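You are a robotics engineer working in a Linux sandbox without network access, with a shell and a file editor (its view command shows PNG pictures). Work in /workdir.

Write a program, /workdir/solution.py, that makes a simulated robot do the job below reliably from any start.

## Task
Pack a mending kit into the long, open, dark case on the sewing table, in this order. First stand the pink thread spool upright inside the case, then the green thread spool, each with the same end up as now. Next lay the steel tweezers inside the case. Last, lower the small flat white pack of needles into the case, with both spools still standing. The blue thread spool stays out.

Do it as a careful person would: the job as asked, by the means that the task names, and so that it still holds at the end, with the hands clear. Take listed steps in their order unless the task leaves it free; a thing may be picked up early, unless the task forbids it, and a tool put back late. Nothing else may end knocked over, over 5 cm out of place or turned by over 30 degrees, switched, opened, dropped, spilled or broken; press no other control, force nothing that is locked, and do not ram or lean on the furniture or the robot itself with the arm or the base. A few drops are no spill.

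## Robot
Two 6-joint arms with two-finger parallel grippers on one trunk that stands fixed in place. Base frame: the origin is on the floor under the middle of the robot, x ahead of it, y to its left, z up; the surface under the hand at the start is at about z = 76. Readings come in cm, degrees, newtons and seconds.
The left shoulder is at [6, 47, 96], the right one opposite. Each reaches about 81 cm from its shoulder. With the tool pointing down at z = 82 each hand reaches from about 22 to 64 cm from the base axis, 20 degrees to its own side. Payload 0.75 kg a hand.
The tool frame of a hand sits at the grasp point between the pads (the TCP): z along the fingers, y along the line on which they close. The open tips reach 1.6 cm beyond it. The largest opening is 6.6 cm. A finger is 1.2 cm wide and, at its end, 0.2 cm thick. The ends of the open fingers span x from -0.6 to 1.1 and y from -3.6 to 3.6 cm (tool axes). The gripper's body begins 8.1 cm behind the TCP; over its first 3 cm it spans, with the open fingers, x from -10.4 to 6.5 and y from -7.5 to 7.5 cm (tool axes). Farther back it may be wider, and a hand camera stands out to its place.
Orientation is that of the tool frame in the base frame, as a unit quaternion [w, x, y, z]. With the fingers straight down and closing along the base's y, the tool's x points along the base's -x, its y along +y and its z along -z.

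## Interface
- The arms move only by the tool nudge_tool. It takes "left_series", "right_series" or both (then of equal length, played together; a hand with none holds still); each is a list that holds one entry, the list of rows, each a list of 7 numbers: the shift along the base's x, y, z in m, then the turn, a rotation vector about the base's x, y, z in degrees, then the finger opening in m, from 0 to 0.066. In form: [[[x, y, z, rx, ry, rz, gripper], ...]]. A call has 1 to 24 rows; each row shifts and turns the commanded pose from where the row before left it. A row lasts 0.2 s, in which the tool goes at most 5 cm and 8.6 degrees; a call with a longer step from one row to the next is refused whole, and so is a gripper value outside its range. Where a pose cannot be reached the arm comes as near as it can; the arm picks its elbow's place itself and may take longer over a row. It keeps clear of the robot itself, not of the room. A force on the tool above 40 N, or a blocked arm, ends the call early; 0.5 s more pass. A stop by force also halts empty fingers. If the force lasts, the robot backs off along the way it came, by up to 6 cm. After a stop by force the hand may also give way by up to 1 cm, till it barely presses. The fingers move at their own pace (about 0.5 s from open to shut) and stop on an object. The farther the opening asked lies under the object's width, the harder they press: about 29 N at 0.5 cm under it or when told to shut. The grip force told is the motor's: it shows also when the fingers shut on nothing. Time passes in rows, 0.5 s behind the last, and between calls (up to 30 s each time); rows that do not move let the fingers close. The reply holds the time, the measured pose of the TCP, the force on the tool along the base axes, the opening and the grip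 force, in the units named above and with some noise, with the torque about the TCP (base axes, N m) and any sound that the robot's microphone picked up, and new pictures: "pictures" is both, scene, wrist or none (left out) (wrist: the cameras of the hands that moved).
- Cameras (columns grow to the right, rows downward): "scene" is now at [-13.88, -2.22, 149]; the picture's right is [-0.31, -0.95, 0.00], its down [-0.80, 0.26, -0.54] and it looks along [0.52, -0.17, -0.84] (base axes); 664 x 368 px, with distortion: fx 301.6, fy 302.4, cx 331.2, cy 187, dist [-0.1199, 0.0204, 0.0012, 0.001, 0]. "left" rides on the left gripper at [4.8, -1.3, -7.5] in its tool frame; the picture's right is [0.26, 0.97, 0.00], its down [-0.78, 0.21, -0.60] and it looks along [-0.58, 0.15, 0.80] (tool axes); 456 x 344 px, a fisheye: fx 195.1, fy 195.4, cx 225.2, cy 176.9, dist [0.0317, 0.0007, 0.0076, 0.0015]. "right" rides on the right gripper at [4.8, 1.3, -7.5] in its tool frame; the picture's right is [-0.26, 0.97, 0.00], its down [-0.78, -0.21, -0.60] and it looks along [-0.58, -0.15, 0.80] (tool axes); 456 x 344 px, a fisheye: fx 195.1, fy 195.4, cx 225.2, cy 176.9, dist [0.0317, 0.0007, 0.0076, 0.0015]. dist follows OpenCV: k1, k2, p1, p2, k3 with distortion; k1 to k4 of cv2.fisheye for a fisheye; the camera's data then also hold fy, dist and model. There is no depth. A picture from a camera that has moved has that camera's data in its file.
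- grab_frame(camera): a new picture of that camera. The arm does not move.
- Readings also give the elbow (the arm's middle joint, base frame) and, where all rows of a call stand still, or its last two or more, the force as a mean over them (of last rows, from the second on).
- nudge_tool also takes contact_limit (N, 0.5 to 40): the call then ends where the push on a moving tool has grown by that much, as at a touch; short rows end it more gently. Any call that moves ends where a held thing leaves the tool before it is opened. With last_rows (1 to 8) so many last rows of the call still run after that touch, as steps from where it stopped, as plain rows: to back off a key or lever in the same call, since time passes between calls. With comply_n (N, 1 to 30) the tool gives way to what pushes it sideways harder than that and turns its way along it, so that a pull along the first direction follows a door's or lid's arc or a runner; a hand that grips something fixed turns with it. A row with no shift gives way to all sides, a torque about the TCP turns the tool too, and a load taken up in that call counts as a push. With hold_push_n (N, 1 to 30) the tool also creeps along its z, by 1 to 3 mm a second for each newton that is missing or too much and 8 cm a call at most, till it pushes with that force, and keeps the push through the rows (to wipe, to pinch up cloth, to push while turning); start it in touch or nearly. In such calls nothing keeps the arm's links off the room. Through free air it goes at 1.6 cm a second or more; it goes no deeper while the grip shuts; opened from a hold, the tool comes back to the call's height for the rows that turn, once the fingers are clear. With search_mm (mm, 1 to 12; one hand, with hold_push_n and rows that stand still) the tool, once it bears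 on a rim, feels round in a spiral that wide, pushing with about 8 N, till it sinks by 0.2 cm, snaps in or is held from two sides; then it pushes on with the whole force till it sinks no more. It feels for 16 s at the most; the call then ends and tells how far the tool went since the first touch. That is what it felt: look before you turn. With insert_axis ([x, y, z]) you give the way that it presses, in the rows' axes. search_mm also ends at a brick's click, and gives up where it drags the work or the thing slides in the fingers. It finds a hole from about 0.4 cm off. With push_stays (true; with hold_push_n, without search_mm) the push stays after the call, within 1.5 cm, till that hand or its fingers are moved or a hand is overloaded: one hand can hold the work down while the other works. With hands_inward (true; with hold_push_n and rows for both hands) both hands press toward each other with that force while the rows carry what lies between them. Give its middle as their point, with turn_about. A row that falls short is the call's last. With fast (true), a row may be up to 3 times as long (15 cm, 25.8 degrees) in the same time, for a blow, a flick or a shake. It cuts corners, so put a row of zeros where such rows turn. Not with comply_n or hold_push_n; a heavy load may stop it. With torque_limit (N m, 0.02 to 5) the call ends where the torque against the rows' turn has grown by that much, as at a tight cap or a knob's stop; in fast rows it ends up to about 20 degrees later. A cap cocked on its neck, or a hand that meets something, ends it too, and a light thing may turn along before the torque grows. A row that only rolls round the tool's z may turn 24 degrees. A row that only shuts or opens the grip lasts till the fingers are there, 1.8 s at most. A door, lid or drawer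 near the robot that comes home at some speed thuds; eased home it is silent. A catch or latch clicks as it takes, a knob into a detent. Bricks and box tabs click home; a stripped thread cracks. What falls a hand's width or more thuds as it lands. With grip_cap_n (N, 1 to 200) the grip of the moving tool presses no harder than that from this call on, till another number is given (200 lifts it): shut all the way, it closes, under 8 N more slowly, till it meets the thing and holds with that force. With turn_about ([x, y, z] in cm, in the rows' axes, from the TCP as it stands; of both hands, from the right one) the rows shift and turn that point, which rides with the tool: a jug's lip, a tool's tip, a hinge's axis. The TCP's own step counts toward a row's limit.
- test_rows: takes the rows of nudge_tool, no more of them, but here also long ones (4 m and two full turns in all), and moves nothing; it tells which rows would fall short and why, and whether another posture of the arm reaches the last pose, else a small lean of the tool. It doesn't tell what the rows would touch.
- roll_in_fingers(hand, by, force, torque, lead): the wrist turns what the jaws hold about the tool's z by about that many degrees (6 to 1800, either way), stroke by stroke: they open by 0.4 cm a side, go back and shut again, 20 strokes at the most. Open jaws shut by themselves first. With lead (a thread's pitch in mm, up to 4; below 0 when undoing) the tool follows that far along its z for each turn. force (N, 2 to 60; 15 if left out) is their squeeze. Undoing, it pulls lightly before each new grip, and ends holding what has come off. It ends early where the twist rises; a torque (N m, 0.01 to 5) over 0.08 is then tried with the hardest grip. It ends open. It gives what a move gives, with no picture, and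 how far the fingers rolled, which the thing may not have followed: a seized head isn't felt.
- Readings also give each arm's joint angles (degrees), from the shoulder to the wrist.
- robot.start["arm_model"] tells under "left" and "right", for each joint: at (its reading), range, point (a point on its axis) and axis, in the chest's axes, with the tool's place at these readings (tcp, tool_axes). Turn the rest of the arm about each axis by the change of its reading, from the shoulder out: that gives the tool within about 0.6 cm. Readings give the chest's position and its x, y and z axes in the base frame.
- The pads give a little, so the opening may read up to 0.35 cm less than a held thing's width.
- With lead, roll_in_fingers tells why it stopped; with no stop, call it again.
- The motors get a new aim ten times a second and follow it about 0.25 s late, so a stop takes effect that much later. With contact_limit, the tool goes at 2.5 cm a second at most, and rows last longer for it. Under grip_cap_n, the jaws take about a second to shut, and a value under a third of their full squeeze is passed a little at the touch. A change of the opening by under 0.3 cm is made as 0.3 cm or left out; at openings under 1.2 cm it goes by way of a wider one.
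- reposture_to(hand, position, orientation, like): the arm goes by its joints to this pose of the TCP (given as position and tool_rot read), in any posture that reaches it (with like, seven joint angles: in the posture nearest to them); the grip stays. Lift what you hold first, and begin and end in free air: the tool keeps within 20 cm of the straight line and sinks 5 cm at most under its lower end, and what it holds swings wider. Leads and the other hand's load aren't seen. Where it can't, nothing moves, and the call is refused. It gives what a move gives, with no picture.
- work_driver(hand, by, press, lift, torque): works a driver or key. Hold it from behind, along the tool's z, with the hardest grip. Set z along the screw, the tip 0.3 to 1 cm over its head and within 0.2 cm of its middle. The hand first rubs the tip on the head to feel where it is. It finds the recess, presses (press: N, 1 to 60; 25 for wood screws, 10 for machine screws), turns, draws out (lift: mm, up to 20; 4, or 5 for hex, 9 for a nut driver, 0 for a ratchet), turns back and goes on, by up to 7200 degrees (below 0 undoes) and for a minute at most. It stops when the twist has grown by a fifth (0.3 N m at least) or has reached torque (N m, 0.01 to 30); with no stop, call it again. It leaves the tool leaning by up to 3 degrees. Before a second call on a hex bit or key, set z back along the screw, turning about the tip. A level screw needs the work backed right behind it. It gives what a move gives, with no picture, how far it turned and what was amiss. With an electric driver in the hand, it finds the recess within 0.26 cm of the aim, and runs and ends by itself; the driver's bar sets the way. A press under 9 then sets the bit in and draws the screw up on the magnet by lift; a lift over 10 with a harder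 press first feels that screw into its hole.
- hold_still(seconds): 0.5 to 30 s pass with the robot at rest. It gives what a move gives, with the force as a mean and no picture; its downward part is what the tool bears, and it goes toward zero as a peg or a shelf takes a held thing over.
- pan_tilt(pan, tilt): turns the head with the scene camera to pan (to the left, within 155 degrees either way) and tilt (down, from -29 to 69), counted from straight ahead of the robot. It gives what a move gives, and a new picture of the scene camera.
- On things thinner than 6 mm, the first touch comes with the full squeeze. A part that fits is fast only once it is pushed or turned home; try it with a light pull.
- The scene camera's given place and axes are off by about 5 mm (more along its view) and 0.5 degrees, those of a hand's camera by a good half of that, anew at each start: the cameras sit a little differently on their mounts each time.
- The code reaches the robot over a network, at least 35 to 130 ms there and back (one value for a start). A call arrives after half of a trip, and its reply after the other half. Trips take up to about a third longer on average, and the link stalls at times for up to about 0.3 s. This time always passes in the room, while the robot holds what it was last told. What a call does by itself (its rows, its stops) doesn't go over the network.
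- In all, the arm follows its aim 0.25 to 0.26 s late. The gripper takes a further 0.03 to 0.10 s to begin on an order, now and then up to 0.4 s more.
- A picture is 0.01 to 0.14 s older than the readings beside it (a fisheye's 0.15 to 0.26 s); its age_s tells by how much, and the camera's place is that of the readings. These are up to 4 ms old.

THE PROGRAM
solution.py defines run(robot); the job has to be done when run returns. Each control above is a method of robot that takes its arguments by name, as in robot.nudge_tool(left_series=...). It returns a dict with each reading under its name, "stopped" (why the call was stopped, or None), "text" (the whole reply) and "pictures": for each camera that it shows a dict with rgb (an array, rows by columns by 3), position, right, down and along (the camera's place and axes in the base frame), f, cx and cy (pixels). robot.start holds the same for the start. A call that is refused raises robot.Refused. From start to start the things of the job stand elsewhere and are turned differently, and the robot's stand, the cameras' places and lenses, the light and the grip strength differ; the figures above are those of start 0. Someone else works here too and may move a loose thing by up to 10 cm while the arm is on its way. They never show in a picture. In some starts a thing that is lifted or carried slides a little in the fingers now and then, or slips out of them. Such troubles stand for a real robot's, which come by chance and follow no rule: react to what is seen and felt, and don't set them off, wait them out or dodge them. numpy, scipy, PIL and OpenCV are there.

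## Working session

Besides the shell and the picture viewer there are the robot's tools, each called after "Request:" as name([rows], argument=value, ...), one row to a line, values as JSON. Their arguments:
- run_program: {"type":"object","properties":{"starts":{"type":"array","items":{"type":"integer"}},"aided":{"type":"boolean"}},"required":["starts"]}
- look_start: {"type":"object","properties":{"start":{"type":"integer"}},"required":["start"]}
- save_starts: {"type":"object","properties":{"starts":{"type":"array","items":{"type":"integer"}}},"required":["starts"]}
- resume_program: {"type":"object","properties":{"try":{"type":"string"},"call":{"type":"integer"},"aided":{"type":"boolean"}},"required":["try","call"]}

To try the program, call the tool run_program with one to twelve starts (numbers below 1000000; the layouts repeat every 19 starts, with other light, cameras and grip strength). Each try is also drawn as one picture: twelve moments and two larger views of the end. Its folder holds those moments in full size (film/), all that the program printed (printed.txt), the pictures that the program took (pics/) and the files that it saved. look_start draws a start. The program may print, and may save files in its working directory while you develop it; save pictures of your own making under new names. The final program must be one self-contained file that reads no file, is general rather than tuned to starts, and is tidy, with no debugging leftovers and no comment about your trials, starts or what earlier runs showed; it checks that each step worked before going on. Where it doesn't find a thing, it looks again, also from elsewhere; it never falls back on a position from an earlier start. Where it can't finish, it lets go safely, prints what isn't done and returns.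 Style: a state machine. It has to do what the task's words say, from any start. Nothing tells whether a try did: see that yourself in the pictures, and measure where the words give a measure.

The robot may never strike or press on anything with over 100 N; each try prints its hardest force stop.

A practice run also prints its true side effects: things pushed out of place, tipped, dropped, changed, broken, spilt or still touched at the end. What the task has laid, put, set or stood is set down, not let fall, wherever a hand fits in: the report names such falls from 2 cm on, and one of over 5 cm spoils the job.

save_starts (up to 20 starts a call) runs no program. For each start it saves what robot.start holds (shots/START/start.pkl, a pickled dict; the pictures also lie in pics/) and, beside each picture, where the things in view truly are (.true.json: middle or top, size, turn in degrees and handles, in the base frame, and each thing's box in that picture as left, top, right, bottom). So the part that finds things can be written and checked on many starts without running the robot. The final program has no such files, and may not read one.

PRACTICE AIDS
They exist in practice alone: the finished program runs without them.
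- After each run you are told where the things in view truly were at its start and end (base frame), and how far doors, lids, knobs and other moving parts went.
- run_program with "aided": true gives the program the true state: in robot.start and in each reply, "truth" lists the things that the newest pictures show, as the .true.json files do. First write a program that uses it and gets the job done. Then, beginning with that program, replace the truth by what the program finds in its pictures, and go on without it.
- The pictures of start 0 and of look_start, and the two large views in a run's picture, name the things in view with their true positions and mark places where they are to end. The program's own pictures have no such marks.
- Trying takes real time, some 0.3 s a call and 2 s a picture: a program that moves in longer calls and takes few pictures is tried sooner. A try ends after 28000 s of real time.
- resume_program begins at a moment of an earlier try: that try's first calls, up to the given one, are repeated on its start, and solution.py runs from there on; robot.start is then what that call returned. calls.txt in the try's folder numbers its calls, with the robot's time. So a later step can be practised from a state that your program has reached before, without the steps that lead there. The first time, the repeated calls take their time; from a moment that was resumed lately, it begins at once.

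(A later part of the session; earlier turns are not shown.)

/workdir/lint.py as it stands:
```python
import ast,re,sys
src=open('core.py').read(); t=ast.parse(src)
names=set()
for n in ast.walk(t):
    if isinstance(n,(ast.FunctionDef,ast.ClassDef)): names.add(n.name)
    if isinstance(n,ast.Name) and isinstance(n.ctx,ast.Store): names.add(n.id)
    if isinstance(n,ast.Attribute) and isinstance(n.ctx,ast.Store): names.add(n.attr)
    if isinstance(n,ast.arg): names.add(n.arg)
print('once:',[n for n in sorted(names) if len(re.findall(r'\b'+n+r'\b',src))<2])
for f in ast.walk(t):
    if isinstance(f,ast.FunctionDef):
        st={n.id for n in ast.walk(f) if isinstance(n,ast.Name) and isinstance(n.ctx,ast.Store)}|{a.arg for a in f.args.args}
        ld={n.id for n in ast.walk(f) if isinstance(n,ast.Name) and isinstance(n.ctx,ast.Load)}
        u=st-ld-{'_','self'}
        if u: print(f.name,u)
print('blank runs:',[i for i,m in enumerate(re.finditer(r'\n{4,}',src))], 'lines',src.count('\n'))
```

Request:
run_program(starts=[300,301,302,303,304,305,306,307,308,309])

```text
start 300: the program ran to its end; ended at 237 s after 112 calls; force stops 0; side effects: none; picture: runs/039_start300/film.png
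truly, at the start (base frame, cm): thread spool middle [32.2, 8.6, 78.1], turned -180.0 degrees; eyelet case top [47.6, -1.9, 76.4], turned 71.0 degrees; thread spool middle [25.2, -16.9, 78.1], turned 105.0 degrees; tweezers middle [26.0, 17.0, 76.4], turned 114.0 degrees; black case of eyelet boxes middle [47.6, -1.9, 80.3], turned 71.0 degrees; sealed pack of machine needles middle [30.9, 1.7, 76.4], turned -83.0 degrees; handwheel middle [43.0, 27.3, 93.5], turned to 0.0 degrees (shut 0.0, open 360.0); lamp key middle [45.6, 34.8, 102.5], slid to -0.0 (shut 0.0, open 0.3); tack key middle [45.6, 38.6, 102.5], slid to -0.0 (shut 0.0, open 0.3); seam key middle [45.6, 42.5, 102.5], slid to -0.0 (shut 0.0, open 0.3); reverse lever middle [35.1, 39.7, 89.2], turned to -0.0 degrees (shut 0.0, open 22.0); winder latch middle [43.3, 48.8, 100.3], turned to 0.0 degrees (shut 0.0, open 48.0); stitch length dial middle [35.9, 48.8, 89.2], turned to 90.0 degrees (shut 0.0, open 180.0); thread spool middle [48.0, -23.0, 78.1], turned -90.0 degrees; winder spindle middle [45.0, 52.5, 99.6], turned to 0.0 degrees (shut 0.0, open 360.0); main switch middle [59.5, 22.0, 82.6], turned to 180.0 degrees (shut 0.0, open 180.0)
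truly, at the end (base frame, cm): thread spool middle [46.1, -11.3, 78.5], turned 67.0 degrees; eyelet case top [47.6, -1.9, 76.4], turned 71.0 degrees; thread spool middle [42.3, -9.9, 78.5], turned 27.0 degrees; tweezers middle [50.7, 5.6, 76.8], turned -101.0 degrees; black case of eyelet boxes middle [47.6, -1.9, 80.3], turned 71.0 degrees; sealed pack of machine needles middle [47.1, -4.2, 76.8], turned 71.0 degrees; winder latch middle [43.3, 48.8, 100.3], turned to 0.0 degrees (shut 0.0, open 48.0); pre-tension nut middle [36.3, 67.5, 98.0], turned to 135.0 degrees (shut 0.0, open 270.0); winder spindle middle [45.0, 52.5, 99.6], turned to 0.0 degrees (shut 0.0, open 360.0); seam key middle [45.6, 42.5, 102.5], slid to -0.0 (shut 0.0, open 0.3); tack key middle [45.6, 38.6, 102.5], slid to -0.0 (shut 0.0, open 0.3); stitch length dial middle [35.9, 48.8, 89.2], turned to 90.0 degrees (shut 0.0, open 180.0); lamp key middle [45.6, 34.8, 102.5], slid to -0.0 (shut 0.0, open 0.3); reverse lever middle [35.1, 39.7, 89.2], turned to -0.0 degrees (shut 0.0, open 22.0); foot pressure screw middle [44.8, 71.3, 101.9], turned to 135.0 degrees (shut 0.0, open 270.0); handwheel middle [43.0, 27.3, 93.5], turned to 0.0 degrees (shut 0.0, open 360.0)
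truly, parts that move: handwheel turns from 0 (shut) to 360 (open) degrees: 0 at the start, 0 to 0 on the way, 0 at the end; lamp key slides from 0 (shut) to 3 (open) mm: -0 at the start, -0 to -0 on the way, -0 at the end; tack key slides from 0 (shut) to 3 (open) mm: -0 at the start, -0 to -0 on the way, -0 at the end; seam key slides from 0 (shut) to 3 (open) mm: -0 at the start, -0 to -0 on the way, -0 at the end; reverse lever turns from 0 (shut) to 22 (open) degrees: -0 at the start, -0 to -0 on the way, -0 at the end; winder latch turns from 0 (shut) to 48 (open) degrees: 0 at the start, 0 to 0 on the way, 0 at the end; stitch length dial turns from 0 (shut) to 180 (open) degrees: 90 at the start, 90 to 90 on the way, 90 at the end; winder spindle turns from 0 (shut) to 360 (open) degrees: 0 at the start, 0 to 0 on the way, 0 at the end
The kit is packed.

start 301: the program ran to its end; ended at 259 s after 121 calls; force stops 0; side effects: none; picture: runs/039_start301/film.png
truly, at the start (base frame, cm): thread spool middle [41.9, 11.1, 78.1], turned 41.0 degrees; thread spool middle [37.6, -19.2, 78.1], turned -85.0 degrees; tweezers middle [34.3, 10.3, 76.4], turned 124.0 degrees; black case of eyelet boxes middle [51.0, -3.0, 80.3], turned -90.0 degrees; sealed pack of machine needles middle [25.9, -16.2, 76.4], turned -75.0 degrees; handwheel middle [43.0, 22.3, 93.5], turned to 0.0 degrees (shut 0.0, open 360.0); lamp key middle [45.6, 29.8, 102.5], slid to -0.0 (shut 0.0, open 0.3); tack key middle [45.6, 33.6, 102.5], slid to -0.0 (shut 0.0, open 0.3); reverse lever middle [35.1, 34.7, 89.2], turned to -0.0 degrees (shut 0.0, open 22.0); thread spool middle [55.0, -26.0, 78.1], turned -90.0 degrees; main switch middle [59.5, 17.0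, 82.6], turned to 180.0 degrees (shut 0.0, open 180.0); winder latch middle [43.3, 43.8, 100.3], turned to 0.0 degrees (shut 0.0, open 48.0); switch box plug middle [68.7, -21.0, 84.0], turned -90.0 degrees; stitch length dial middle [35.9, 43.8, 89.2], turned to 90.0 degrees (shut 0.0, open 180.0); table drawer middle [38.6, -11.0, 66.3], slid to 0.0 (shut 0.0, open 25.0); thread cone middle [71.5, 9.5, 92.9], turned -90.0 degrees
truly, at the end (base frame, cm): thread spool middle [53.2, -12.3, 78.5], turned 7.0 degrees; thread spool middle [49.2, -12.1, 78.5], turned -130.0 degrees; black case of eyelet boxes middle [51.0, -3.0, 80.3], turned -90.0 degrees; sealed pack of machine needles middle [51.6, -4.9, 76.8], turned 86.0 degrees; winder latch middle [43.3, 43.8, 100.3], turned to 0.0 degrees (shut 0.0, open 48.0); winder spindle middle [45.0, 47.5, 99.6], turned to 0.0 degrees (shut 0.0, open 360.0); foot pressure screw middle [44.8, 66.3, 101.9], turned to 135.0 degrees (shut 0.0, open 270.0); seam key middle [45.6, 37.5, 102.5], slid to -0.0 (shut 0.0, open 0.3); stitch length dial middle [35.9, 43.8, 89.2], turned to 90.0 degrees (shut 0.0, open 180.0); tack key middle [45.6, 33.6, 102.5], slid to -0.0 (shut 0.0, open 0.3); lamp key middle [45.6, 29.8, 102.5], slid to -0.0 (shut 0.0, open 0.3); reverse lever middle [35.1, 34.7, 89.2], turned to -0.0 degrees (shut 0.0, open 22.0); handwheel middle [43.0, 22.3, 93.5], turned to 0.0 degrees (shut 0.0, open 360.0)
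truly, parts that move: handwheel turns from 0 (shut) to 360 (open) degrees: 0 at the start, 0 to 0 on the way, 0 at the end; lamp key slides from 0 (shut) to 3 (open) mm: -0 at the start, -0 to -0 on the way, -0 at the end; tack key slides from 0 (shut) to 3 (open) mm: -0 at the start, -0 to -0 on the way, -0 at the end; reverse lever turns from 0 (shut) to 22 (open) degrees: -0 at the start, -0 to -0 on the way, -0 at the end; main switch turns from 0 (shut) to 180 (open) degrees: 180 at the start, 180 to 180 on the way, 180 at the end; winder latch turns from 0 (shut) to 48 (open) degrees: 0 at the start, 0 to 0 on the way, 0 at the end; stitch length dial turns from 0 (shut) to 180 (open) degrees: 90 at the start, 90 to 90 on the way, 90 at the end; table drawer slides from 0 (shut) to 250 (open) mm: 0 at the start, 0 to 0 on the way, 0 at the end
Setback: the pink spool must have been moved
The kit is packed.

start 302: the program ran to its end; ended at 258 s after 124 calls; force stops 0; side effects: none; picture: runs/039_start302/film.png
truly, at the start (base frame, cm): thread spool middle [29.2, 1.9, 78.1], turned -1.0 degrees; eyelet case top [43.4, 0.0, 76.4], turned 89.0 degrees; thread spool middle [29.5, -18.2, 78.1], turned -58.0 degrees; tweezers middle [25.3, 15.7, 76.4], turned 39.0 degrees; black case of eyelet boxes middle [43.4, 0.0, 80.3], turned 89.0 degrees; sealed pack of machine needles middle [32.3, -6.8, 76.4], turned -83.0 degrees; handwheel middle [43.0, 22.3, 93.5], turned to 0.0 degrees (shut 0.0, open 360.0); lamp key middle [45.6, 29.8, 102.5], slid to -0.0 (shut 0.0, open 0.3); tack key middle [45.6, 33.7, 102.5], slid to -0.0 (shut 0.0, open 0.3); reverse lever middle [35.1, 34.7, 89.2], turned to -0.0 degrees (shut 0.0,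 open 22.0); seam key middle [45.6, 37.5, 102.5], slid to -0.0 (shut 0.0, open 0.3); thread spool middle [48.3, -28.0, 78.1], turned -90.0 degrees; winder latch middle [43.3, 43.8, 100.3], turned to 0.0 degrees (shut 0.0, open 48.0); stitch length dial middle [35.9, 43.8, 89.2], turned to 90.0 degrees (shut 0.0, open 180.0); main switch middle [59.5, 17.0, 82.6], turned to 180.0 degrees (shut 0.0, open 180.0); winder spindle middle [45.0, 47.5, 99.6], turned to 0.0 degrees (shut 0.0, open 360.0)
truly, at the end (base frame, cm): thread spool middle [45.4, -9.2, 78.5], turned -38.0 degrees; eyelet case top [43.4, 0.0, 76.4], turned 89.0 degrees; thread spool middle [41.0, -9.1, 78.5], turned -102.0 degrees; tweezers middle [43.5, 7.8, 76.8], turned 88.0 degrees; black case of eyelet boxes middle [43.4, 0.0, 80.3], turned 89.0 degrees; sealed pack of machine needles middle [44.1, -2.1, 76.8], turned 89.0 degrees; pre-tension nut middle [36.3, 62.5, 98.0], turned to 135.0 degrees (shut 0.0, open 270.0); winder latch middle [43.3, 43.8, 100.3], turned to 0.0 degrees (shut 0.0, open 48.0); winder spindle middle [45.0, 47.5, 99.6], turned to 0.0 degrees (shut 0.0, open 360.0); seam key middle [45.6, 37.5, 102.5], slid to -0.0 (shut 0.0, open 0.3); foot pressure screw middle [44.8, 66.3, 101.9], turned to 135.0 degrees (shut 0.0, open 270.0); stitch length dial middle [35.9, 43.8, 89.2], turned to 90.0 degrees (shut 0.0, open 180.0); tack key middle [45.6, 33.7, 102.5], slid to -0.0 (shut 0.0, open 0.3); lamp key middle [45.6, 29.8, 102.5], slid to -0.0 (shut 0.0, open 0.3); reverse lever middle [35.1, 34.7, 89.2], turned to -0.0 degrees (shut 0.0, open 22.0); handwheel middle [43.0, 22.3, 93.5], turned to 0.0 degrees (shut 0.0, open 360.0)
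truly, parts that move: handwheel turns from 0 (shut) to 360 (open) degrees: 0 at the start, 0 to 0 on the way, 0 at the end; lamp key slides from 0 (shut) to 3 (open) mm: -0 at the start, -0 to -0 on the way, -0 at the end; tack key slides from 0 (shut) to 3 (open) mm: -0 at the start, -0 to -0 on the way, -0 at the end; reverse lever turns from 0 (shut) to 22 (open) degrees: -0 at the start, -0 to -0 on the way, -0 at the end; seam key slides from 0 (shut) to 3 (open) mm: -0 at the start, -0 to -0 on the way, -0 at the end; winder latch turns from 0 (shut) to 48 (open) degrees: 0 at the start, 0 to 0 on the way, 0 at the end; stitch length dial turns from 0 (shut) to 180 (open) degrees: 90 at the start, 90 to 90 on the way, 90 at the end; main switch turns from 0 (shut) to 180 (open) degrees: 180 at the start, 180 to 180 on the way, 180 at the end
Setback: the pink spool must have been moved
The kit is packed.

start 303: the program ran to its end; ended at 284 s after 136 calls; force stops 0; side effects: none; picture: runs/039_start303/film.png
truly, at the start (base frame, cm): thread spool middle [46.7, 18.9, 78.1], turned 9.0 degrees; thread spool middle [34.0, -17.9, 78.1], turned -24.0 degrees; tweezers middle [33.2, 19.2, 76.4], turned -106.0 degrees; black case of eyelet boxes middle [52.7, -4.4, 80.3], turned 110.0 degrees; sealed pack of machine needles middle [33.8, -0.4, 76.4], turned 50.0 degrees; handwheel middle [53.0, 22.3, 93.5], turned to 0.0 degrees (shut 0.0, open 360.0); lamp key middle [55.6, 29.8, 102.5], slid to -0.0 (shut 0.0, open 0.3); reverse lever middle [45.1, 34.7, 89.2], turned to -0.0 degrees (shut 0.0, open 22.0); stitch length dial middle [45.9, 43.8, 89.2], turned to 90.0 degrees (shut 0.0, open 180.0); winder latch middle [53.3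, 43.8, 100.3], turned to 0.0 degrees (shut 0.0, open 48.0); thread spool middle [59.9, -28.0, 78.1], turned -90.0 degrees; table drawer middle [48.6, -11.0, 66.3], slid to 0.0 (shut 0.0, open 25.0); main switch middle [69.5, 17.0, 82.6], turned to 180.0 degrees (shut 0.0, open 180.0)
truly, at the end (base frame, cm): thread spool middle [54.8, -6.2, 78.5], turned 74.0 degrees; eyelet case top [52.7, -4.4, 76.4], turned 110.0 degrees; thread spool middle [53.3, 0.3, 78.5], turned 119.0 degrees; tweezers middle [49.4, 3.6, 76.8], turned 104.0 degrees; black case of eyelet boxes middle [52.7, -4.4, 80.3], turned 110.0 degrees; sealed pack of machine needles middle [56.6, -13.1, 76.8], turned 110.0 degrees; winder latch middle [53.3, 43.8, 100.3], turned to 0.0 degrees (shut 0.0, open 48.0); stitch length dial middle [45.9, 43.8, 89.2], turned to 90.0 degrees (shut 0.0, open 180.0); winder spindle middle [55.0, 47.5, 99.6], turned to 0.0 degrees (shut 0.0, open 360.0); foot pressure screw middle [54.8, 66.3, 101.9], turned to 135.0 degrees (shut 0.0, open 270.0); seam key middle [55.6, 37.5, 102.5], slid to -0.0 (shut 0.0, open 0.3); reverse lever middle [45.1, 34.7, 89.2], turned to -0.0 degrees (shut 0.0, open 22.0); tack key middle [55.6, 33.7, 102.5], slid to -0.0 (shut 0.0, open 0.3); lamp key middle [55.6, 29.8, 102.5], slid to -0.0 (shut 0.0, open 0.3)
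truly, parts that move: handwheel turns from 0 (shut) to 360 (open) degrees: 0 at the start, 0 to 0 on the way, 0 at the end; lamp key slides from 0 (shut) to 3 (open) mm: -0 at the start, -0 to -0 on the way, -0 at the end; reverse lever turns from 0 (shut) to 22 (open) degrees: -0 at the start, -0 to -0 on the way, -0 at the end; stitch length dial turns from 0 (shut) to 180 (open) degrees: 90 at the start, 90 to 90 on the way, 90 at the end; winder latch turns from 0 (shut) to 48 (open) degrees: 0 at the start, 0 to 0 on the way, 0 at the end; table drawer slides from 0 (shut) to 250 (open) mm: 0 at the start, 0 to 0 on the way, 0 at the end; main switch turns from 0 (shut) to 180 (open) degrees: 180 at the start, 180 to 180 on the way, 180 at the end; foot pressure screw turns from 0 (shut) to 270 (open) degrees: 135 at the start, 135 to 135 on the way, 135 at the end
The kit is packed.

start 304: the program ran to its end; ended at 268 s after 127 calls; force stops 0; side effects: none; picture: runs/039_start304/film.png
truly, at the start (base frame, cm): thread spool middle [34.7, 19.1, 78.1], turned 91.0 degrees; eyelet case top [35.9, 1.4, 76.4], turned 11.0 degrees; thread spool middle [40.5, -25.9, 78.1], turned -2.0 degrees; tweezers middle [25.3, 20.6, 76.4], turned -107.0 degrees; black case of eyelet boxes middle [35.9, 1.4, 80.3], turned 11.0 degrees; sealed pack of machine needles middle [23.4, -14.7, 76.4], turned -173.0 degrees; handwheel middle [43.0, 22.3, 93.5], turned to 0.0 degrees (shut 0.0, open 360.0); lamp key middle [45.6, 29.8, 102.5], slid to -0.0 (shut 0.0, open 0.3); tack key middle [45.6, 33.7, 102.5], slid to -0.0 (shut 0.0, open 0.3); reverse lever middle [35.1, 34.7, 89.2], turned to -0.0 degrees (shut 0.0, open 22.0); seam key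 middle [45.6, 37.5, 102.5], slid to -0.0 (shut 0.0, open 0.3); thread spool middle [50.1, -28.0, 78.1], turned -90.0 degrees; winder latch middle [43.3, 43.8, 100.3], turned to 0.0 degrees (shut 0.0, open 48.0); stitch length dial middle [35.9, 43.8, 89.2], turned to 90.0 degrees (shut 0.0, open 180.0); table drawer middle [38.6, -11.0, 66.3], slid to 0.0 (shut 0.0, open 25.0); winder spindle middle [45.0, 47.5, 99.6], turned to 0.0 degrees (shut 0.0, open 360.0)
truly, at the end (base frame, cm): thread spool middle [27.5, -2.6, 78.5], turned -60.0 degrees; eyelet case top [35.9, 1.4, 76.4], turned 11.0 degrees; thread spool middle [26.8, 1.6, 78.5], turned -111.0 degrees; tweezers middle [43.2, 2.7, 76.8], turned -167.0 degrees; black case of eyelet boxes middle [35.9, 1.4, 80.3], turned 11.0 degrees; sealed pack of machine needles middle [34.1, 0.6, 76.8], turned -169.0 degrees; pre-tension nut middle [36.3, 62.5, 98.0], turned to 135.0 degrees (shut 0.0, open 270.0); winder latch middle [43.3, 43.8, 100.3], turned to 0.0 degrees (shut 0.0, open 48.0); winder spindle middle [45.0, 47.5, 99.6], turned to 0.0 degrees (shut 0.0, open 360.0); seam key middle [45.6, 37.5, 102.5], slid to -0.0 (shut 0.0, open 0.3); foot pressure screw middle [44.8, 66.3, 101.9], turned to 135.0 degrees (shut 0.0, open 270.0); stitch length dial middle [35.9, 43.8, 89.2], turned to 90.0 degrees (shut 0.0, open 180.0); tack key middle [45.6, 33.7, 102.5], slid to -0.0 (shut 0.0, open 0.3); reverse lever middle [35.1, 34.7, 89.2], turned to -0.0 degrees (shut 0.0, open 22.0); lamp key middle [45.6, 29.8, 102.5], slid to -0.0 (shut 0.0, open 0.3); handwheel middle [43.0, 22.3, 93.5], turned to 0.0 degrees (shut 0.0, open 360.0)
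truly, parts that move: handwheel turns from 0 (shut) to 360 (open) degrees: 0 at the start, 0 to 0 on the way, 0 at the end; lamp key slides from 0 (shut) to 3 (open) mm: -0 at the start, -0 to -0 on the way, -0 at the end; tack key slides from 0 (shut) to 3 (open) mm: -0 at the start, -0 to -0 on the way, -0 at the end; reverse lever turns from 0 (shut) to 22 (open) degrees: -0 at the start, -0 to -0 on the way, -0 at the end; seam key slides from 0 (shut) to 3 (open) mm: -0 at the start, -0 to -0 on the way, -0 at the end; winder latch turns from 0 (shut) to 48 (open) degrees: 0 at the start, 0 to 0 on the way, 0 at the end; stitch length dial turns from 0 (shut) to 180 (open) degrees: 90 at the start, 90 to 90 on the way, 90 at the end; table drawer slides from 0 (shut) to 250 (open) mm: 0 at the start, 0 to 0 on the way, 0 at the end
Setback: the fingers do not hold the needle pack
The kit is packed.

start 305: the program ran to its end; ended at 207 s after 107 calls; force stops 0; side effects: none; picture: runs/039_start305/film.png
truly, at the start (base frame, cm): thread spool middle [31.6, -1.7, 78.1], turned 88.0 degrees; eyelet case top [48.6, -9.0, 76.4], turned 90.0 degrees; thread spool middle [40.4, -31.0, 78.1], turned 162.0 degrees; tweezers middle [25.5, 13.3, 76.4], turned 108.0 degrees; black case of eyelet boxes middle [48.6, -9.0, 80.3], turned 90.0 degrees; sealed pack of machine needles middle [26.0, -29.0, 76.4], turned -145.0 degrees; handwheel middle [43.0, 17.3, 93.5], turned to 0.0 degrees (shut 0.0, open 360.0); lamp key middle [45.6, 24.8, 102.5], slid to -0.0 (shut 0.0, open 0.3); tack key middle [45.6, 28.6, 102.5], slid to -0.0 (shut 0.0, open 0.3); reverse lever middle [35.1, 29.7, 89.2], turned to -0.0 degrees (shut 0.0, open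 22.0); seam key middle [45.6, 32.5, 102.5], slid to -0.0 (shut 0.0, open 0.3); thread spool middle [48.9, -33.0, 78.1], turned -90.0 degrees; winder latch middle [43.3, 38.8, 100.3], turned to 0.0 degrees (shut 0.0, open 48.0); main switch middle [59.5, 12.0, 82.6], turned to 180.0 degrees (shut 0.0, open 180.0); stitch length dial middle [35.9, 38.8, 89.2], turned to 90.0 degrees (shut 0.0, open 180.0); winder spindle middle [45.0, 42.5, 99.6], turned to 0.0 degrees (shut 0.0, open 360.0)
truly, at the end (base frame, cm): thread spool middle [50.7, -9.8, 78.5], turned 132.0 degrees; thread spool middle [46.3, -10.7, 78.5], turned 132.0 degrees; tweezers middle [48.8, -2.5, 76.8], turned 83.0 degrees; black case of eyelet boxes middle [48.6, -9.0, 80.3], turned 90.0 degrees; sealed pack of machine needles middle [47.8, -17.8, 76.8], turned 85.0 degrees; pre-tension nut middle [36.3, 57.5, 98.0], turned to 135.0 degrees (shut 0.0, open 270.0); foot pressure screw middle [44.8, 61.3, 101.9], turned to 135.0 degrees (shut 0.0, open 270.0); winder latch middle [43.3, 38.8, 100.3], turned to 0.0 degrees (shut 0.0, open 48.0); winder spindle middle [45.0, 42.5, 99.6], turned to 0.0 degrees (shut 0.0, open 360.0); tension nut middle [37.1, 57.6, 87.7], turned to 135.0 degrees (shut 0.0, open 270.0); stitch length dial middle [35.9, 38.8, 89.2], turned to 90.0 degrees (shut 0.0, open 180.0); seam key middle [45.6, 32.5, 102.5], slid to -0.0 (shut 0.0, open 0.3); tack key middle [45.6, 28.6, 102.5], slid to -0.0 (shut 0.0, open 0.3); reverse lever middle [35.1, 29.7, 89.2], turned to -0.0 degrees (shut 0.0, open 22.0); lamp key middle [45.6, 24.8, 102.5], slid to -0.0 (shut 0.0, open 0.3); presser foot middle [43.9, 61.2, 78.4], slid to -0.0 (shut 0.0, open 1.3)
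truly, parts that move: handwheel turns from 0 (shut) to 360 (open) degrees: 0 at the start, 0 to 0 on the way, 0 at the end; lamp key slides from 0 (shut) to 3 (open) mm: -0 at the start, -0 to -0 on the way, -0 at the end; tack key slides from 0 (shut) to 3 (open) mm: -0 at the start, -0 to -0 on the way, -0 at the end; reverse lever turns from 0 (shut) to 22 (open) degrees: -0 at the start, -0 to -0 on the way, -0 at the end; seam key slides from 0 (shut) to 3 (open) mm: -0 at the start, -0 to -0 on the way, -0 at the end; winder latch turns from 0 (shut) to 48 (open) degrees: 0 at the start, 0 to 0 on the way, 0 at the end; main switch turns from 0 (shut) to 180 (open) degrees: 180 at the start, 180 to 180 on the way, 180 at the end; stitch length dial turns from 0 (shut) to 180 (open) degrees: 90 at the start, 90 to 90 on the way, 90 at the end
The kit is packed.

start 306: the program ran to its end; ended at 277 s after 131 calls; force stops 0; side effects: none; picture: runs/039_start306/film.png
truly, at the start (base frame, cm): thread spool middle [53.7, 74.7, 78.1], turned 48.0 degrees; thread spool middle [68.4, 33.7, 78.1], turned -97.0 degrees; tweezers middle [44.5, 56.9, 76.4], turned -29.0 degrees; black case of eyelet boxes middle [73.3, 60.5, 80.3], turned -32.0 degrees; sealed pack of machine needles middle [59.6, 47.9, 76.4], turned -105.0 degrees; handwheel middle [50.0, 74.4, 93.5], turned to 0.0 degrees (shut 0.0, open 360.0); reverse lever middle [35.6, 77.7, 89.2], turned to -0.0 degrees (shut 0.0, open 22.0); lamp key middle [46.5, 81.6, 102.5], slid to -0.0 (shut 0.0, open 0.3); tack key middle [43.8, 84.3, 102.5], slid to -0.0 (shut 0.0, open 0.3); seam key middle [41.1, 87.0, 102.5], slid to -0.0 (shut 0.0, open 0.3)
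truly, at the end (base frame, cm): thread spool middle [68.5, 66.4, 78.5], turned -78.0 degrees; eyelet case top [73.3, 60.5, 76.4], turned -32.0 degrees; thread spool middle [65.0, 65.3, 78.5], turned -24.0 degrees; tweezers middle [73.7, 62.6, 76.8], turned -16.0 degrees; black case of eyelet boxes middle [73.3, 60.5, 80.3], turned -32.0 degrees; sealed pack of machine needles middle [72.3, 59.8, 77.3], turned -33.0 degrees; reverse lever middle [35.6, 77.7, 89.2], turned to -0.0 degrees (shut 0.0, open 22.0); lamp key middle [46.5, 81.6, 102.5], slid to -0.0 (shut 0.0, open 0.3); handwheel middle [50.0, 74.4, 93.5], turned to 0.0 degrees (shut 0.0, open 360.0); winder latch middle [35.0, 89.9, 100.3], turned to 0.0 degrees (shut 0.0, open 48.0); stitch length dial middle [29.8, 84.6, 89.2], turned to 90.0 degrees (shut 0.0, open 180.0)
truly, parts that move: handwheel turns from 0 (shut) to 360 (open) degrees: 0 at the start, 0 to 0 on the way, 0 at the end; reverse lever turns from 0 (shut) to 22 (open) degrees: -0 at the start, -0 to -0 on the way, -0 at the end; lamp key slides from 0 (shut) to 3 (open) mm: -0 at the start, -0 to -0 on the way, -0 at the end; tack key slides from 0 (shut) to 3 (open) mm: -0 at the start, -0 to -0 on the way, -0 at the end; seam key slides from 0 (shut) to 3 (open) mm: -0 at the start, -0 to -0 on the way, -0 at the end; stitch length dial turns from 0 (shut) to 180 (open) degrees: 90 at the start, 90 to 90 on the way, 90 at the end; winder latch turns from 0 (shut) to 48 (open) degrees: 0 at the start, 0 to 0 on the way, 0 at the end; main switch turns from 0 (shut) to 180 (open) degrees: 180 at the start, 180 to 180 on the way, 180 at the end
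The kit is packed.

start 307: the program ran to its end; ended at 240 s after 114 calls; force stops 0; side effects: none; picture: runs/039_start307/film.png
truly, at the start (base frame, cm): thread spool middle [40.0, 14.5, 78.1], turned -98.0 degrees; eyelet case top [39.0, 1.0, 76.4], turned 175.0 degrees; thread spool middle [44.9, -14.4, 78.1], turned -129.0 degrees; tweezers middle [25.1, 13.7, 76.4], turned 137.0 degrees; black case of eyelet boxes middle [39.0, 1.0, 80.3], turned 175.0 degrees; sealed pack of machine needles middle [32.8, -22.5, 76.4], turned -4.0 degrees; handwheel middle [43.0, 22.3, 93.5], turned to 0.0 degrees (shut 0.0, open 360.0); tack key middle [45.6, 33.7, 102.5], slid to -0.0 (shut 0.0, open 0.3); seam key middle [45.6, 37.5, 102.5], slid to -0.0 (shut 0.0, open 0.3); reverse lever middle [35.1, 34.7, 89.2], turned to -0.0 degrees (shut 0.0, open 22.0); winder latch middle [43.3, 43.8, 100.3], turned to 0.0 degrees (shut 0.0, open 48.0); stitch length dial middle [35.9, 43.8, 89.2], turned to 90.0 degrees (shut 0.0, open 180.0); winder spindle middle [45.0, 47.5, 99.6], turned to 0.0 degrees (shut 0.0, open 360.0); main switch middle [59.5, 17.0, 82.6], turned to 180.0 degrees (shut 0.0, open 180.0); thread spool middle [50.3, -28.0, 78.1], turned -90.0 degrees; thread cone middle [71.5, 9.5, 92.9], turned -90.0 degrees
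truly, at the end (base frame, cm): thread spool middle [36.2, -1.0, 78.5], turned 46.0 degrees; eyelet case top [39.0, 0.9, 76.4], turned 175.0 degrees; thread spool middle [37.1, 2.9, 78.5], turned 89.0 degrees; tweezers middle [45.4, 0.4, 76.8], turned 174.0 degrees; black case of eyelet boxes middle [39.0, 0.9, 80.3], turned 175.0 degrees; sealed pack of machine needles middle [29.4, 1.1, 76.8], turned -7.0 degrees; pre-tension nut middle [36.3, 62.5, 98.0], turned to 135.0 degrees (shut 0.0, open 270.0); winder latch middle [43.3, 43.8, 100.3], turned to 0.0 degrees (shut 0.0, open 48.0); winder spindle middle [45.0, 47.5, 99.6], turned to 0.0 degrees (shut 0.0, open 360.0); seam key middle [45.6, 37.5, 102.5], slid to -0.0 (shut 0.0, open 0.3); foot pressure screw middle [44.8, 66.3, 101.9], turned to 135.0 degrees (shut 0.0, open 270.0); stitch length dial middle [35.9, 43.8, 89.2], turned to 90.0 degrees (shut 0.0, open 180.0); tack key middle [45.6, 33.7, 102.5], slid to -0.0 (shut 0.0, open 0.3); reverse lever middle [35.1, 34.7, 89.2], turned to -0.0 degrees (shut 0.0, open 22.0); lamp key middle [45.6, 29.8, 102.5], slid to -0.0 (shut 0.0, open 0.3); handwheel middle [43.0, 22.3, 93.5], turned to 0.0 degrees (shut 0.0, open 360.0)
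truly, parts that move: handwheel turns from 0 (shut) to 360 (open) degrees: 0 at the start, 0 to 0 on the way, 0 at the end; tack key slides from 0 (shut) to 3 (open) mm: -0 at the start, -0 to -0 on the way, -0 at the end; seam key slides from 0 (shut) to 3 (open) mm: -0 at the start, -0 to -0 on the way, -0 at the end; reverse lever turns from 0 (shut) to 22 (open) degrees: -0 at the start, -0 to -0 on the way, -0 at the end; winder latch turns from 0 (shut) to 48 (open) degrees: 0 at the start, 0 to 0 on the way, 0 at the end; stitch length dial turns from 0 (shut) to 180 (open) degrees: 90 at the start, 90 to 90 on the way, 90 at the end; winder spindle turns from 0 (shut) to 360 (open) degrees: 0 at the start, 0 to 0 on the way, 0 at the end; main switch turns from 0 (shut) to 180 (open) degrees: 180 at the start, 180 to 180 on the way, 180 at the end
The kit is packed.

start 308: the program ran to its end; ended at 223 s after 110 calls; force stops 0; side effects: none; picture: runs/039_start308/film.png
truly, at the start (base frame, cm): thread spool middle [25.9, 12.1, 78.1], turned -170.0 degrees; thread spool middle [36.0, -18.6, 78.1], turned 159.0 degrees; tweezers middle [29.1, 7.5, 76.4], turned -11.0 degrees; black case of eyelet boxes middle [49.1, -5.7, 80.3], turned -92.0 degrees; sealed pack of machine needles middle [28.8, -14.0, 76.4], turned 8.0 degrees; handwheel middle [43.0, 22.3, 93.5], turned to 0.0 degrees (shut 0.0, open 360.0); lamp key middle [45.6, 29.8, 102.5], slid to -0.0 (shut 0.0, open 0.3); thread spool middle [50.5, -28.0, 78.1], turned -90.0 degrees; tack key middle [45.6, 33.7, 102.5], slid to -0.0 (shut 0.0, open 0.3); reverse lever middle [35.1, 34.7, 89.2], turned to -0.0 degrees (shut 0.0, open 22.0); seam key middle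 [45.6, 37.5, 102.5], slid to -0.0 (shut 0.0, open 0.3); switch box plug middle [68.7, -21.0, 84.0], turned -90.0 degrees; table drawer middle [38.6, -11.0, 66.3], slid to 0.0 (shut 0.0, open 25.0); main switch middle [59.5, 17.0, 82.6], turned to 180.0 degrees (shut 0.0, open 180.0); stitch length dial middle [35.9, 43.8, 89.2], turned to 90.0 degrees (shut 0.0, open 180.0); thread cone middle [71.5, -3.5, 92.9], turned -90.0 degrees
truly, at the end (base frame, cm): thread spool middle [49.5, 3.8, 78.5], turned -71.0 degrees; eyelet case top [49.1, -5.7, 76.4], turned -92.0 degrees; thread spool middle [51.3, -10.7, 78.5], turned -122.0 degrees; black case of eyelet boxes middle [49.1, -5.7, 80.3], turned -92.0 degrees; sealed pack of machine needles middle [49.7, -2.5, 76.8], turned 88.0 degrees; pre-tension nut middle [36.3, 62.5, 98.0], turned to 135.0 degrees (shut 0.0, open 270.0); winder latch middle [43.3, 43.8, 100.3], turned to 0.0 degrees (shut 0.0, open 48.0); winder spindle middle [45.0, 47.5, 99.6], turned to 0.0 degrees (shut 0.0, open 360.0); foot pressure screw middle [44.8, 66.3, 101.9], turned to 135.0 degrees (shut 0.0, open 270.0); seam key middle [45.6, 37.5, 102.5], slid to -0.0 (shut 0.0, open 0.3); stitch length dial middle [35.9, 43.8, 89.2], turned to 90.0 degrees (shut 0.0, open 180.0); tack key middle [45.6, 33.7, 102.5], slid to -0.0 (shut 0.0, open 0.3); tension nut middle [37.0, 62.6, 87.7], turned to 135.0 degrees (shut 0.0, open 270.0); reverse lever middle [35.1, 34.7, 89.2], turned to -0.0 degrees (shut 0.0, open 22.0); lamp key middle [45.6, 29.8, 102.5], slid to -0.0 (shut 0.0, open 0.3); handwheel middle [43.0, 22.3, 93.5], turned to 0.0 degrees (shut 0.0, open 360.0)
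truly, parts that move: handwheel turns from 0 (shut) to 360 (open) degrees: 0 at the start, 0 to 0 on the way, 0 at the end; lamp key slides from 0 (shut) to 3 (open) mm: -0 at the start, -0 to -0 on the way, -0 at the end; tack key slides from 0 (shut) to 3 (open) mm: -0 at the start, -0 to -0 on the way, -0 at the end; reverse lever turns from 0 (shut) to 22 (open) degrees: -0 at the start, -0 to -0 on the way, -0 at the end; seam key slides from 0 (shut) to 3 (open) mm: -0 at the start, -0 to -0 on the way, -0 at the end; table drawer slides from 0 (shut) to 250 (open) mm: 0 at the start, 0 to 0 on the way, 0 at the end; main switch turns from 0 (shut) to 180 (open) degrees: 180 at the start, 180 to 180 on the way, 180 at the end; stitch length dial turns from 0 (shut) to 180 (open) degrees: 90 at the start, 90 to 90 on the way, 90 at the end
The kit is packed.

start 309: the program ran to its end; ended at 339 s after 150 calls; force stops 0; side effects: none; picture: runs/039_start309/film.png
truly, at the start (base frame, cm): thread spool middle [47.9, 23.0, 78.1], turned -164.0 degrees; thread spool middle [42.5, -12.8, 78.1], turned 162.0 degrees; tweezers middle [33.0, 18.5, 76.4], turned 6.0 degrees; black case of eyelet boxes middle [53.2, 0.0, 80.3], turned -90.0 degrees; sealed pack of machine needles middle [42.7, 5.1, 76.4], turned -129.0 degrees; handwheel middle [48.0, 27.3, 93.5], turned to 0.0 degrees (shut 0.0, open 360.0); lamp key middle [50.6, 34.8, 102.5], slid to -0.0 (shut 0.0, open 0.3); tack key middle [50.6, 38.7, 102.5], slid to -0.0 (shut 0.0, open 0.3); reverse lever middle [40.1, 39.7, 89.2], turned to -0.0 degrees (shut 0.0, open 22.0); seam key middle [50.6, 42.5, 102.5], slid to -0.0 (shut 0.0, open 0.3); thread spool middle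 [57.2, -23.0, 78.1], turned -90.0 degrees; winder latch middle [48.3, 48.8, 100.3], turned to 0.0 degrees (shut 0.0, open 48.0); table drawer middle [43.6, -6.0, 66.3], slid to 0.0 (shut 0.0, open 25.0); stitch length dial middle [40.9, 48.8, 89.2], turned to 90.0 degrees (shut 0.0, open 180.0); winder spindle middle [50.0, 52.5, 99.6], turned to 0.0 degrees (shut 0.0, open 360.0); switch box plug middle [73.7, -16.0, 84.0], turned -90.0 degrees
truly, at the end (base frame, cm): thread spool middle [55.7, 4.7, 78.5], turned 110.0 degrees; eyelet case top [53.2, 0.0, 76.4], turned -90.0 degrees; thread spool middle [55.7, -3.1, 78.5], turned -120.0 degrees; tweezers middle [52.8, 8.3, 76.8], turned -90.0 degrees; black case of eyelet boxes middle [53.2, 0.0, 80.3], turned -90.0 degrees; sealed pack of machine needles middle [54.0, -9.8, 76.8], turned -90.0 degrees; winder latch middle [48.3, 48.8, 100.3], turned to 0.0 degrees (shut 0.0, open 48.0); pre-tension nut middle [41.3, 67.5, 98.0], turned to 135.0 degrees (shut 0.0, open 270.0); winder spindle middle [50.0, 52.5, 99.6], turned to 0.0 degrees (shut 0.0, open 360.0); seam key middle [50.6, 42.5, 102.5], slid to -0.0 (shut 0.0, open 0.3); stitch length dial middle [40.9, 48.8, 89.2], turned to 90.0 degrees (shut 0.0, open 180.0); tack key middle [50.6, 38.7, 102.5], slid to -0.0 (shut 0.0, open 0.3); reverse lever middle [40.1, 39.7, 89.2], turned to -0.0 degrees (shut 0.0, open 22.0); lamp key middle [50.6, 34.8, 102.5], slid to -0.0 (shut 0.0, open 0.3); foot pressure screw middle [49.8, 71.3, 101.9], turned to 135.0 degrees (shut 0.0, open 270.0); handwheel middle [48.0, 27.3, 93.5], turned to 0.0 degrees (shut 0.0, open 360.0)
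truly, parts that move: handwheel turns from 0 (shut) to 360 (open) degrees: 0 at the start, 0 to 0 on the way, 0 at the end; lamp key slides from 0 (shut) to 3 (open) mm: -0 at the start, -0 to -0 on the way, -0 at the end; tack key slides from 0 (shut) to 3 (open) mm: -0 at the start, -0 to -0 on the way, -0 at the end; reverse lever turns from 0 (shut) to 22 (open) degrees: -0 at the start, -0 to -0 on the way, -0 at the end; seam key slides from 0 (shut) to 3 (open) mm: -0 at the start, -0 to -0 on the way, -0 at the end; winder latch turns from 0 (shut) to 48 (open) degrees: 0 at the start, 0 to 0 on the way, 0 at the end; table drawer slides from 0 (shut) to 250 (open) mm: 0 at the start, 0 to 0 on the way, 0 at the end; stitch length dial turns from 0 (shut) to 180 (open) degrees: 90 at the start, 90 to 90 on the way, 90 at the end
Setback: the tweezers must have been moved
The kit is packed.
```

```bash
cd /workdir
python - <<'E'
import glob,cv2,numpy as np
ims=[]
for s in (301,308):
    f=sorted(p for p in glob.glob(f'runs/039_start{s}/pics/*.png') if 'scene' not in p)
    row=[]
    for p in (f[-5:] if 0 else f[-7:-5]+f[-2:])[-3:]:
        im=cv2.imread(p); cv2.putText(im,f'{s} '+p.split('/')[-1],(5,335),0,.5,(0,255,255),1); row.append(im)
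    ims.append(np.hstack(row))
cv2.imwrite('v/a.png',np.vstack(ims))
E
```

```text
(no output)
```

View /workdir/v/a.png

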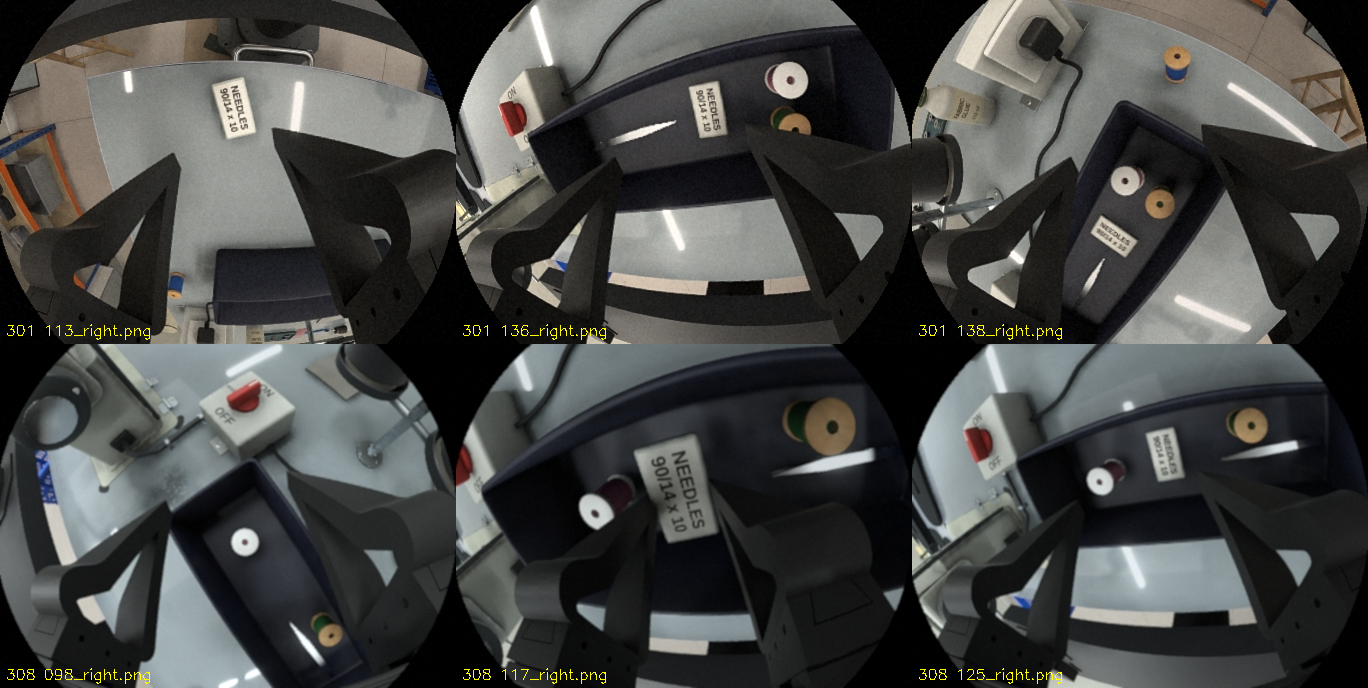

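```bash
cd /workdir && cmp solution.py v038.py && wc -l solution.py && python lint.py; ls; ls -d runs/* 2>/dev/null | tail -5
```

```text
1888 solution.py
once: []
blank runs: [] lines 1888
__pycache__
again.txt
box.py
build.sh
c1.py
c2.py
calls.py
cm.py
core.py
crop.py
cv.py
cv2r.py
cv3r.py
d1.py
d2.py
d3.py
d4.py
d5.py
d6.py
d7.py
d8.py
dev.py
devrun.py
drops.py
e2.py
e3.py
e4.py
ed.py
env.py
faults.py
fing.pkl
fing.py
fing2.py
fing3.py
fing4.py
g1.py
g2.py
gs.py
h116.py
h116b.py
held.py
hm.py
hook.py
hull.npy
lay.py
lint.py
mont.py
pics
plot.py
pm.py
rall.sh
rep.py
replay.py
rewrap.py
rp.py
runs
shots
show.py
sl.py
sm.sh
solution.py
src
src_ctx4
start0
t1.py
t2.py
t3.py
tab.py
tdiag.py
tplan.py
trk.pkl
trk.py
tw.py
tw2.py
tw3.py
tw4.py
tw5.py
tw6.py
tw7.py
tw8.py
two.sh
v
v013.py
v014.py
v015.py
v016.py
v017.py
v019.py
v031.py
v038.py
wh.py
wm.py
wrapper.py
x1.py
x2.py
x3.py
x4.py
runs/039_start305
runs/039_start306
runs/039_start307
runs/039_start308
runs/039_start309
```

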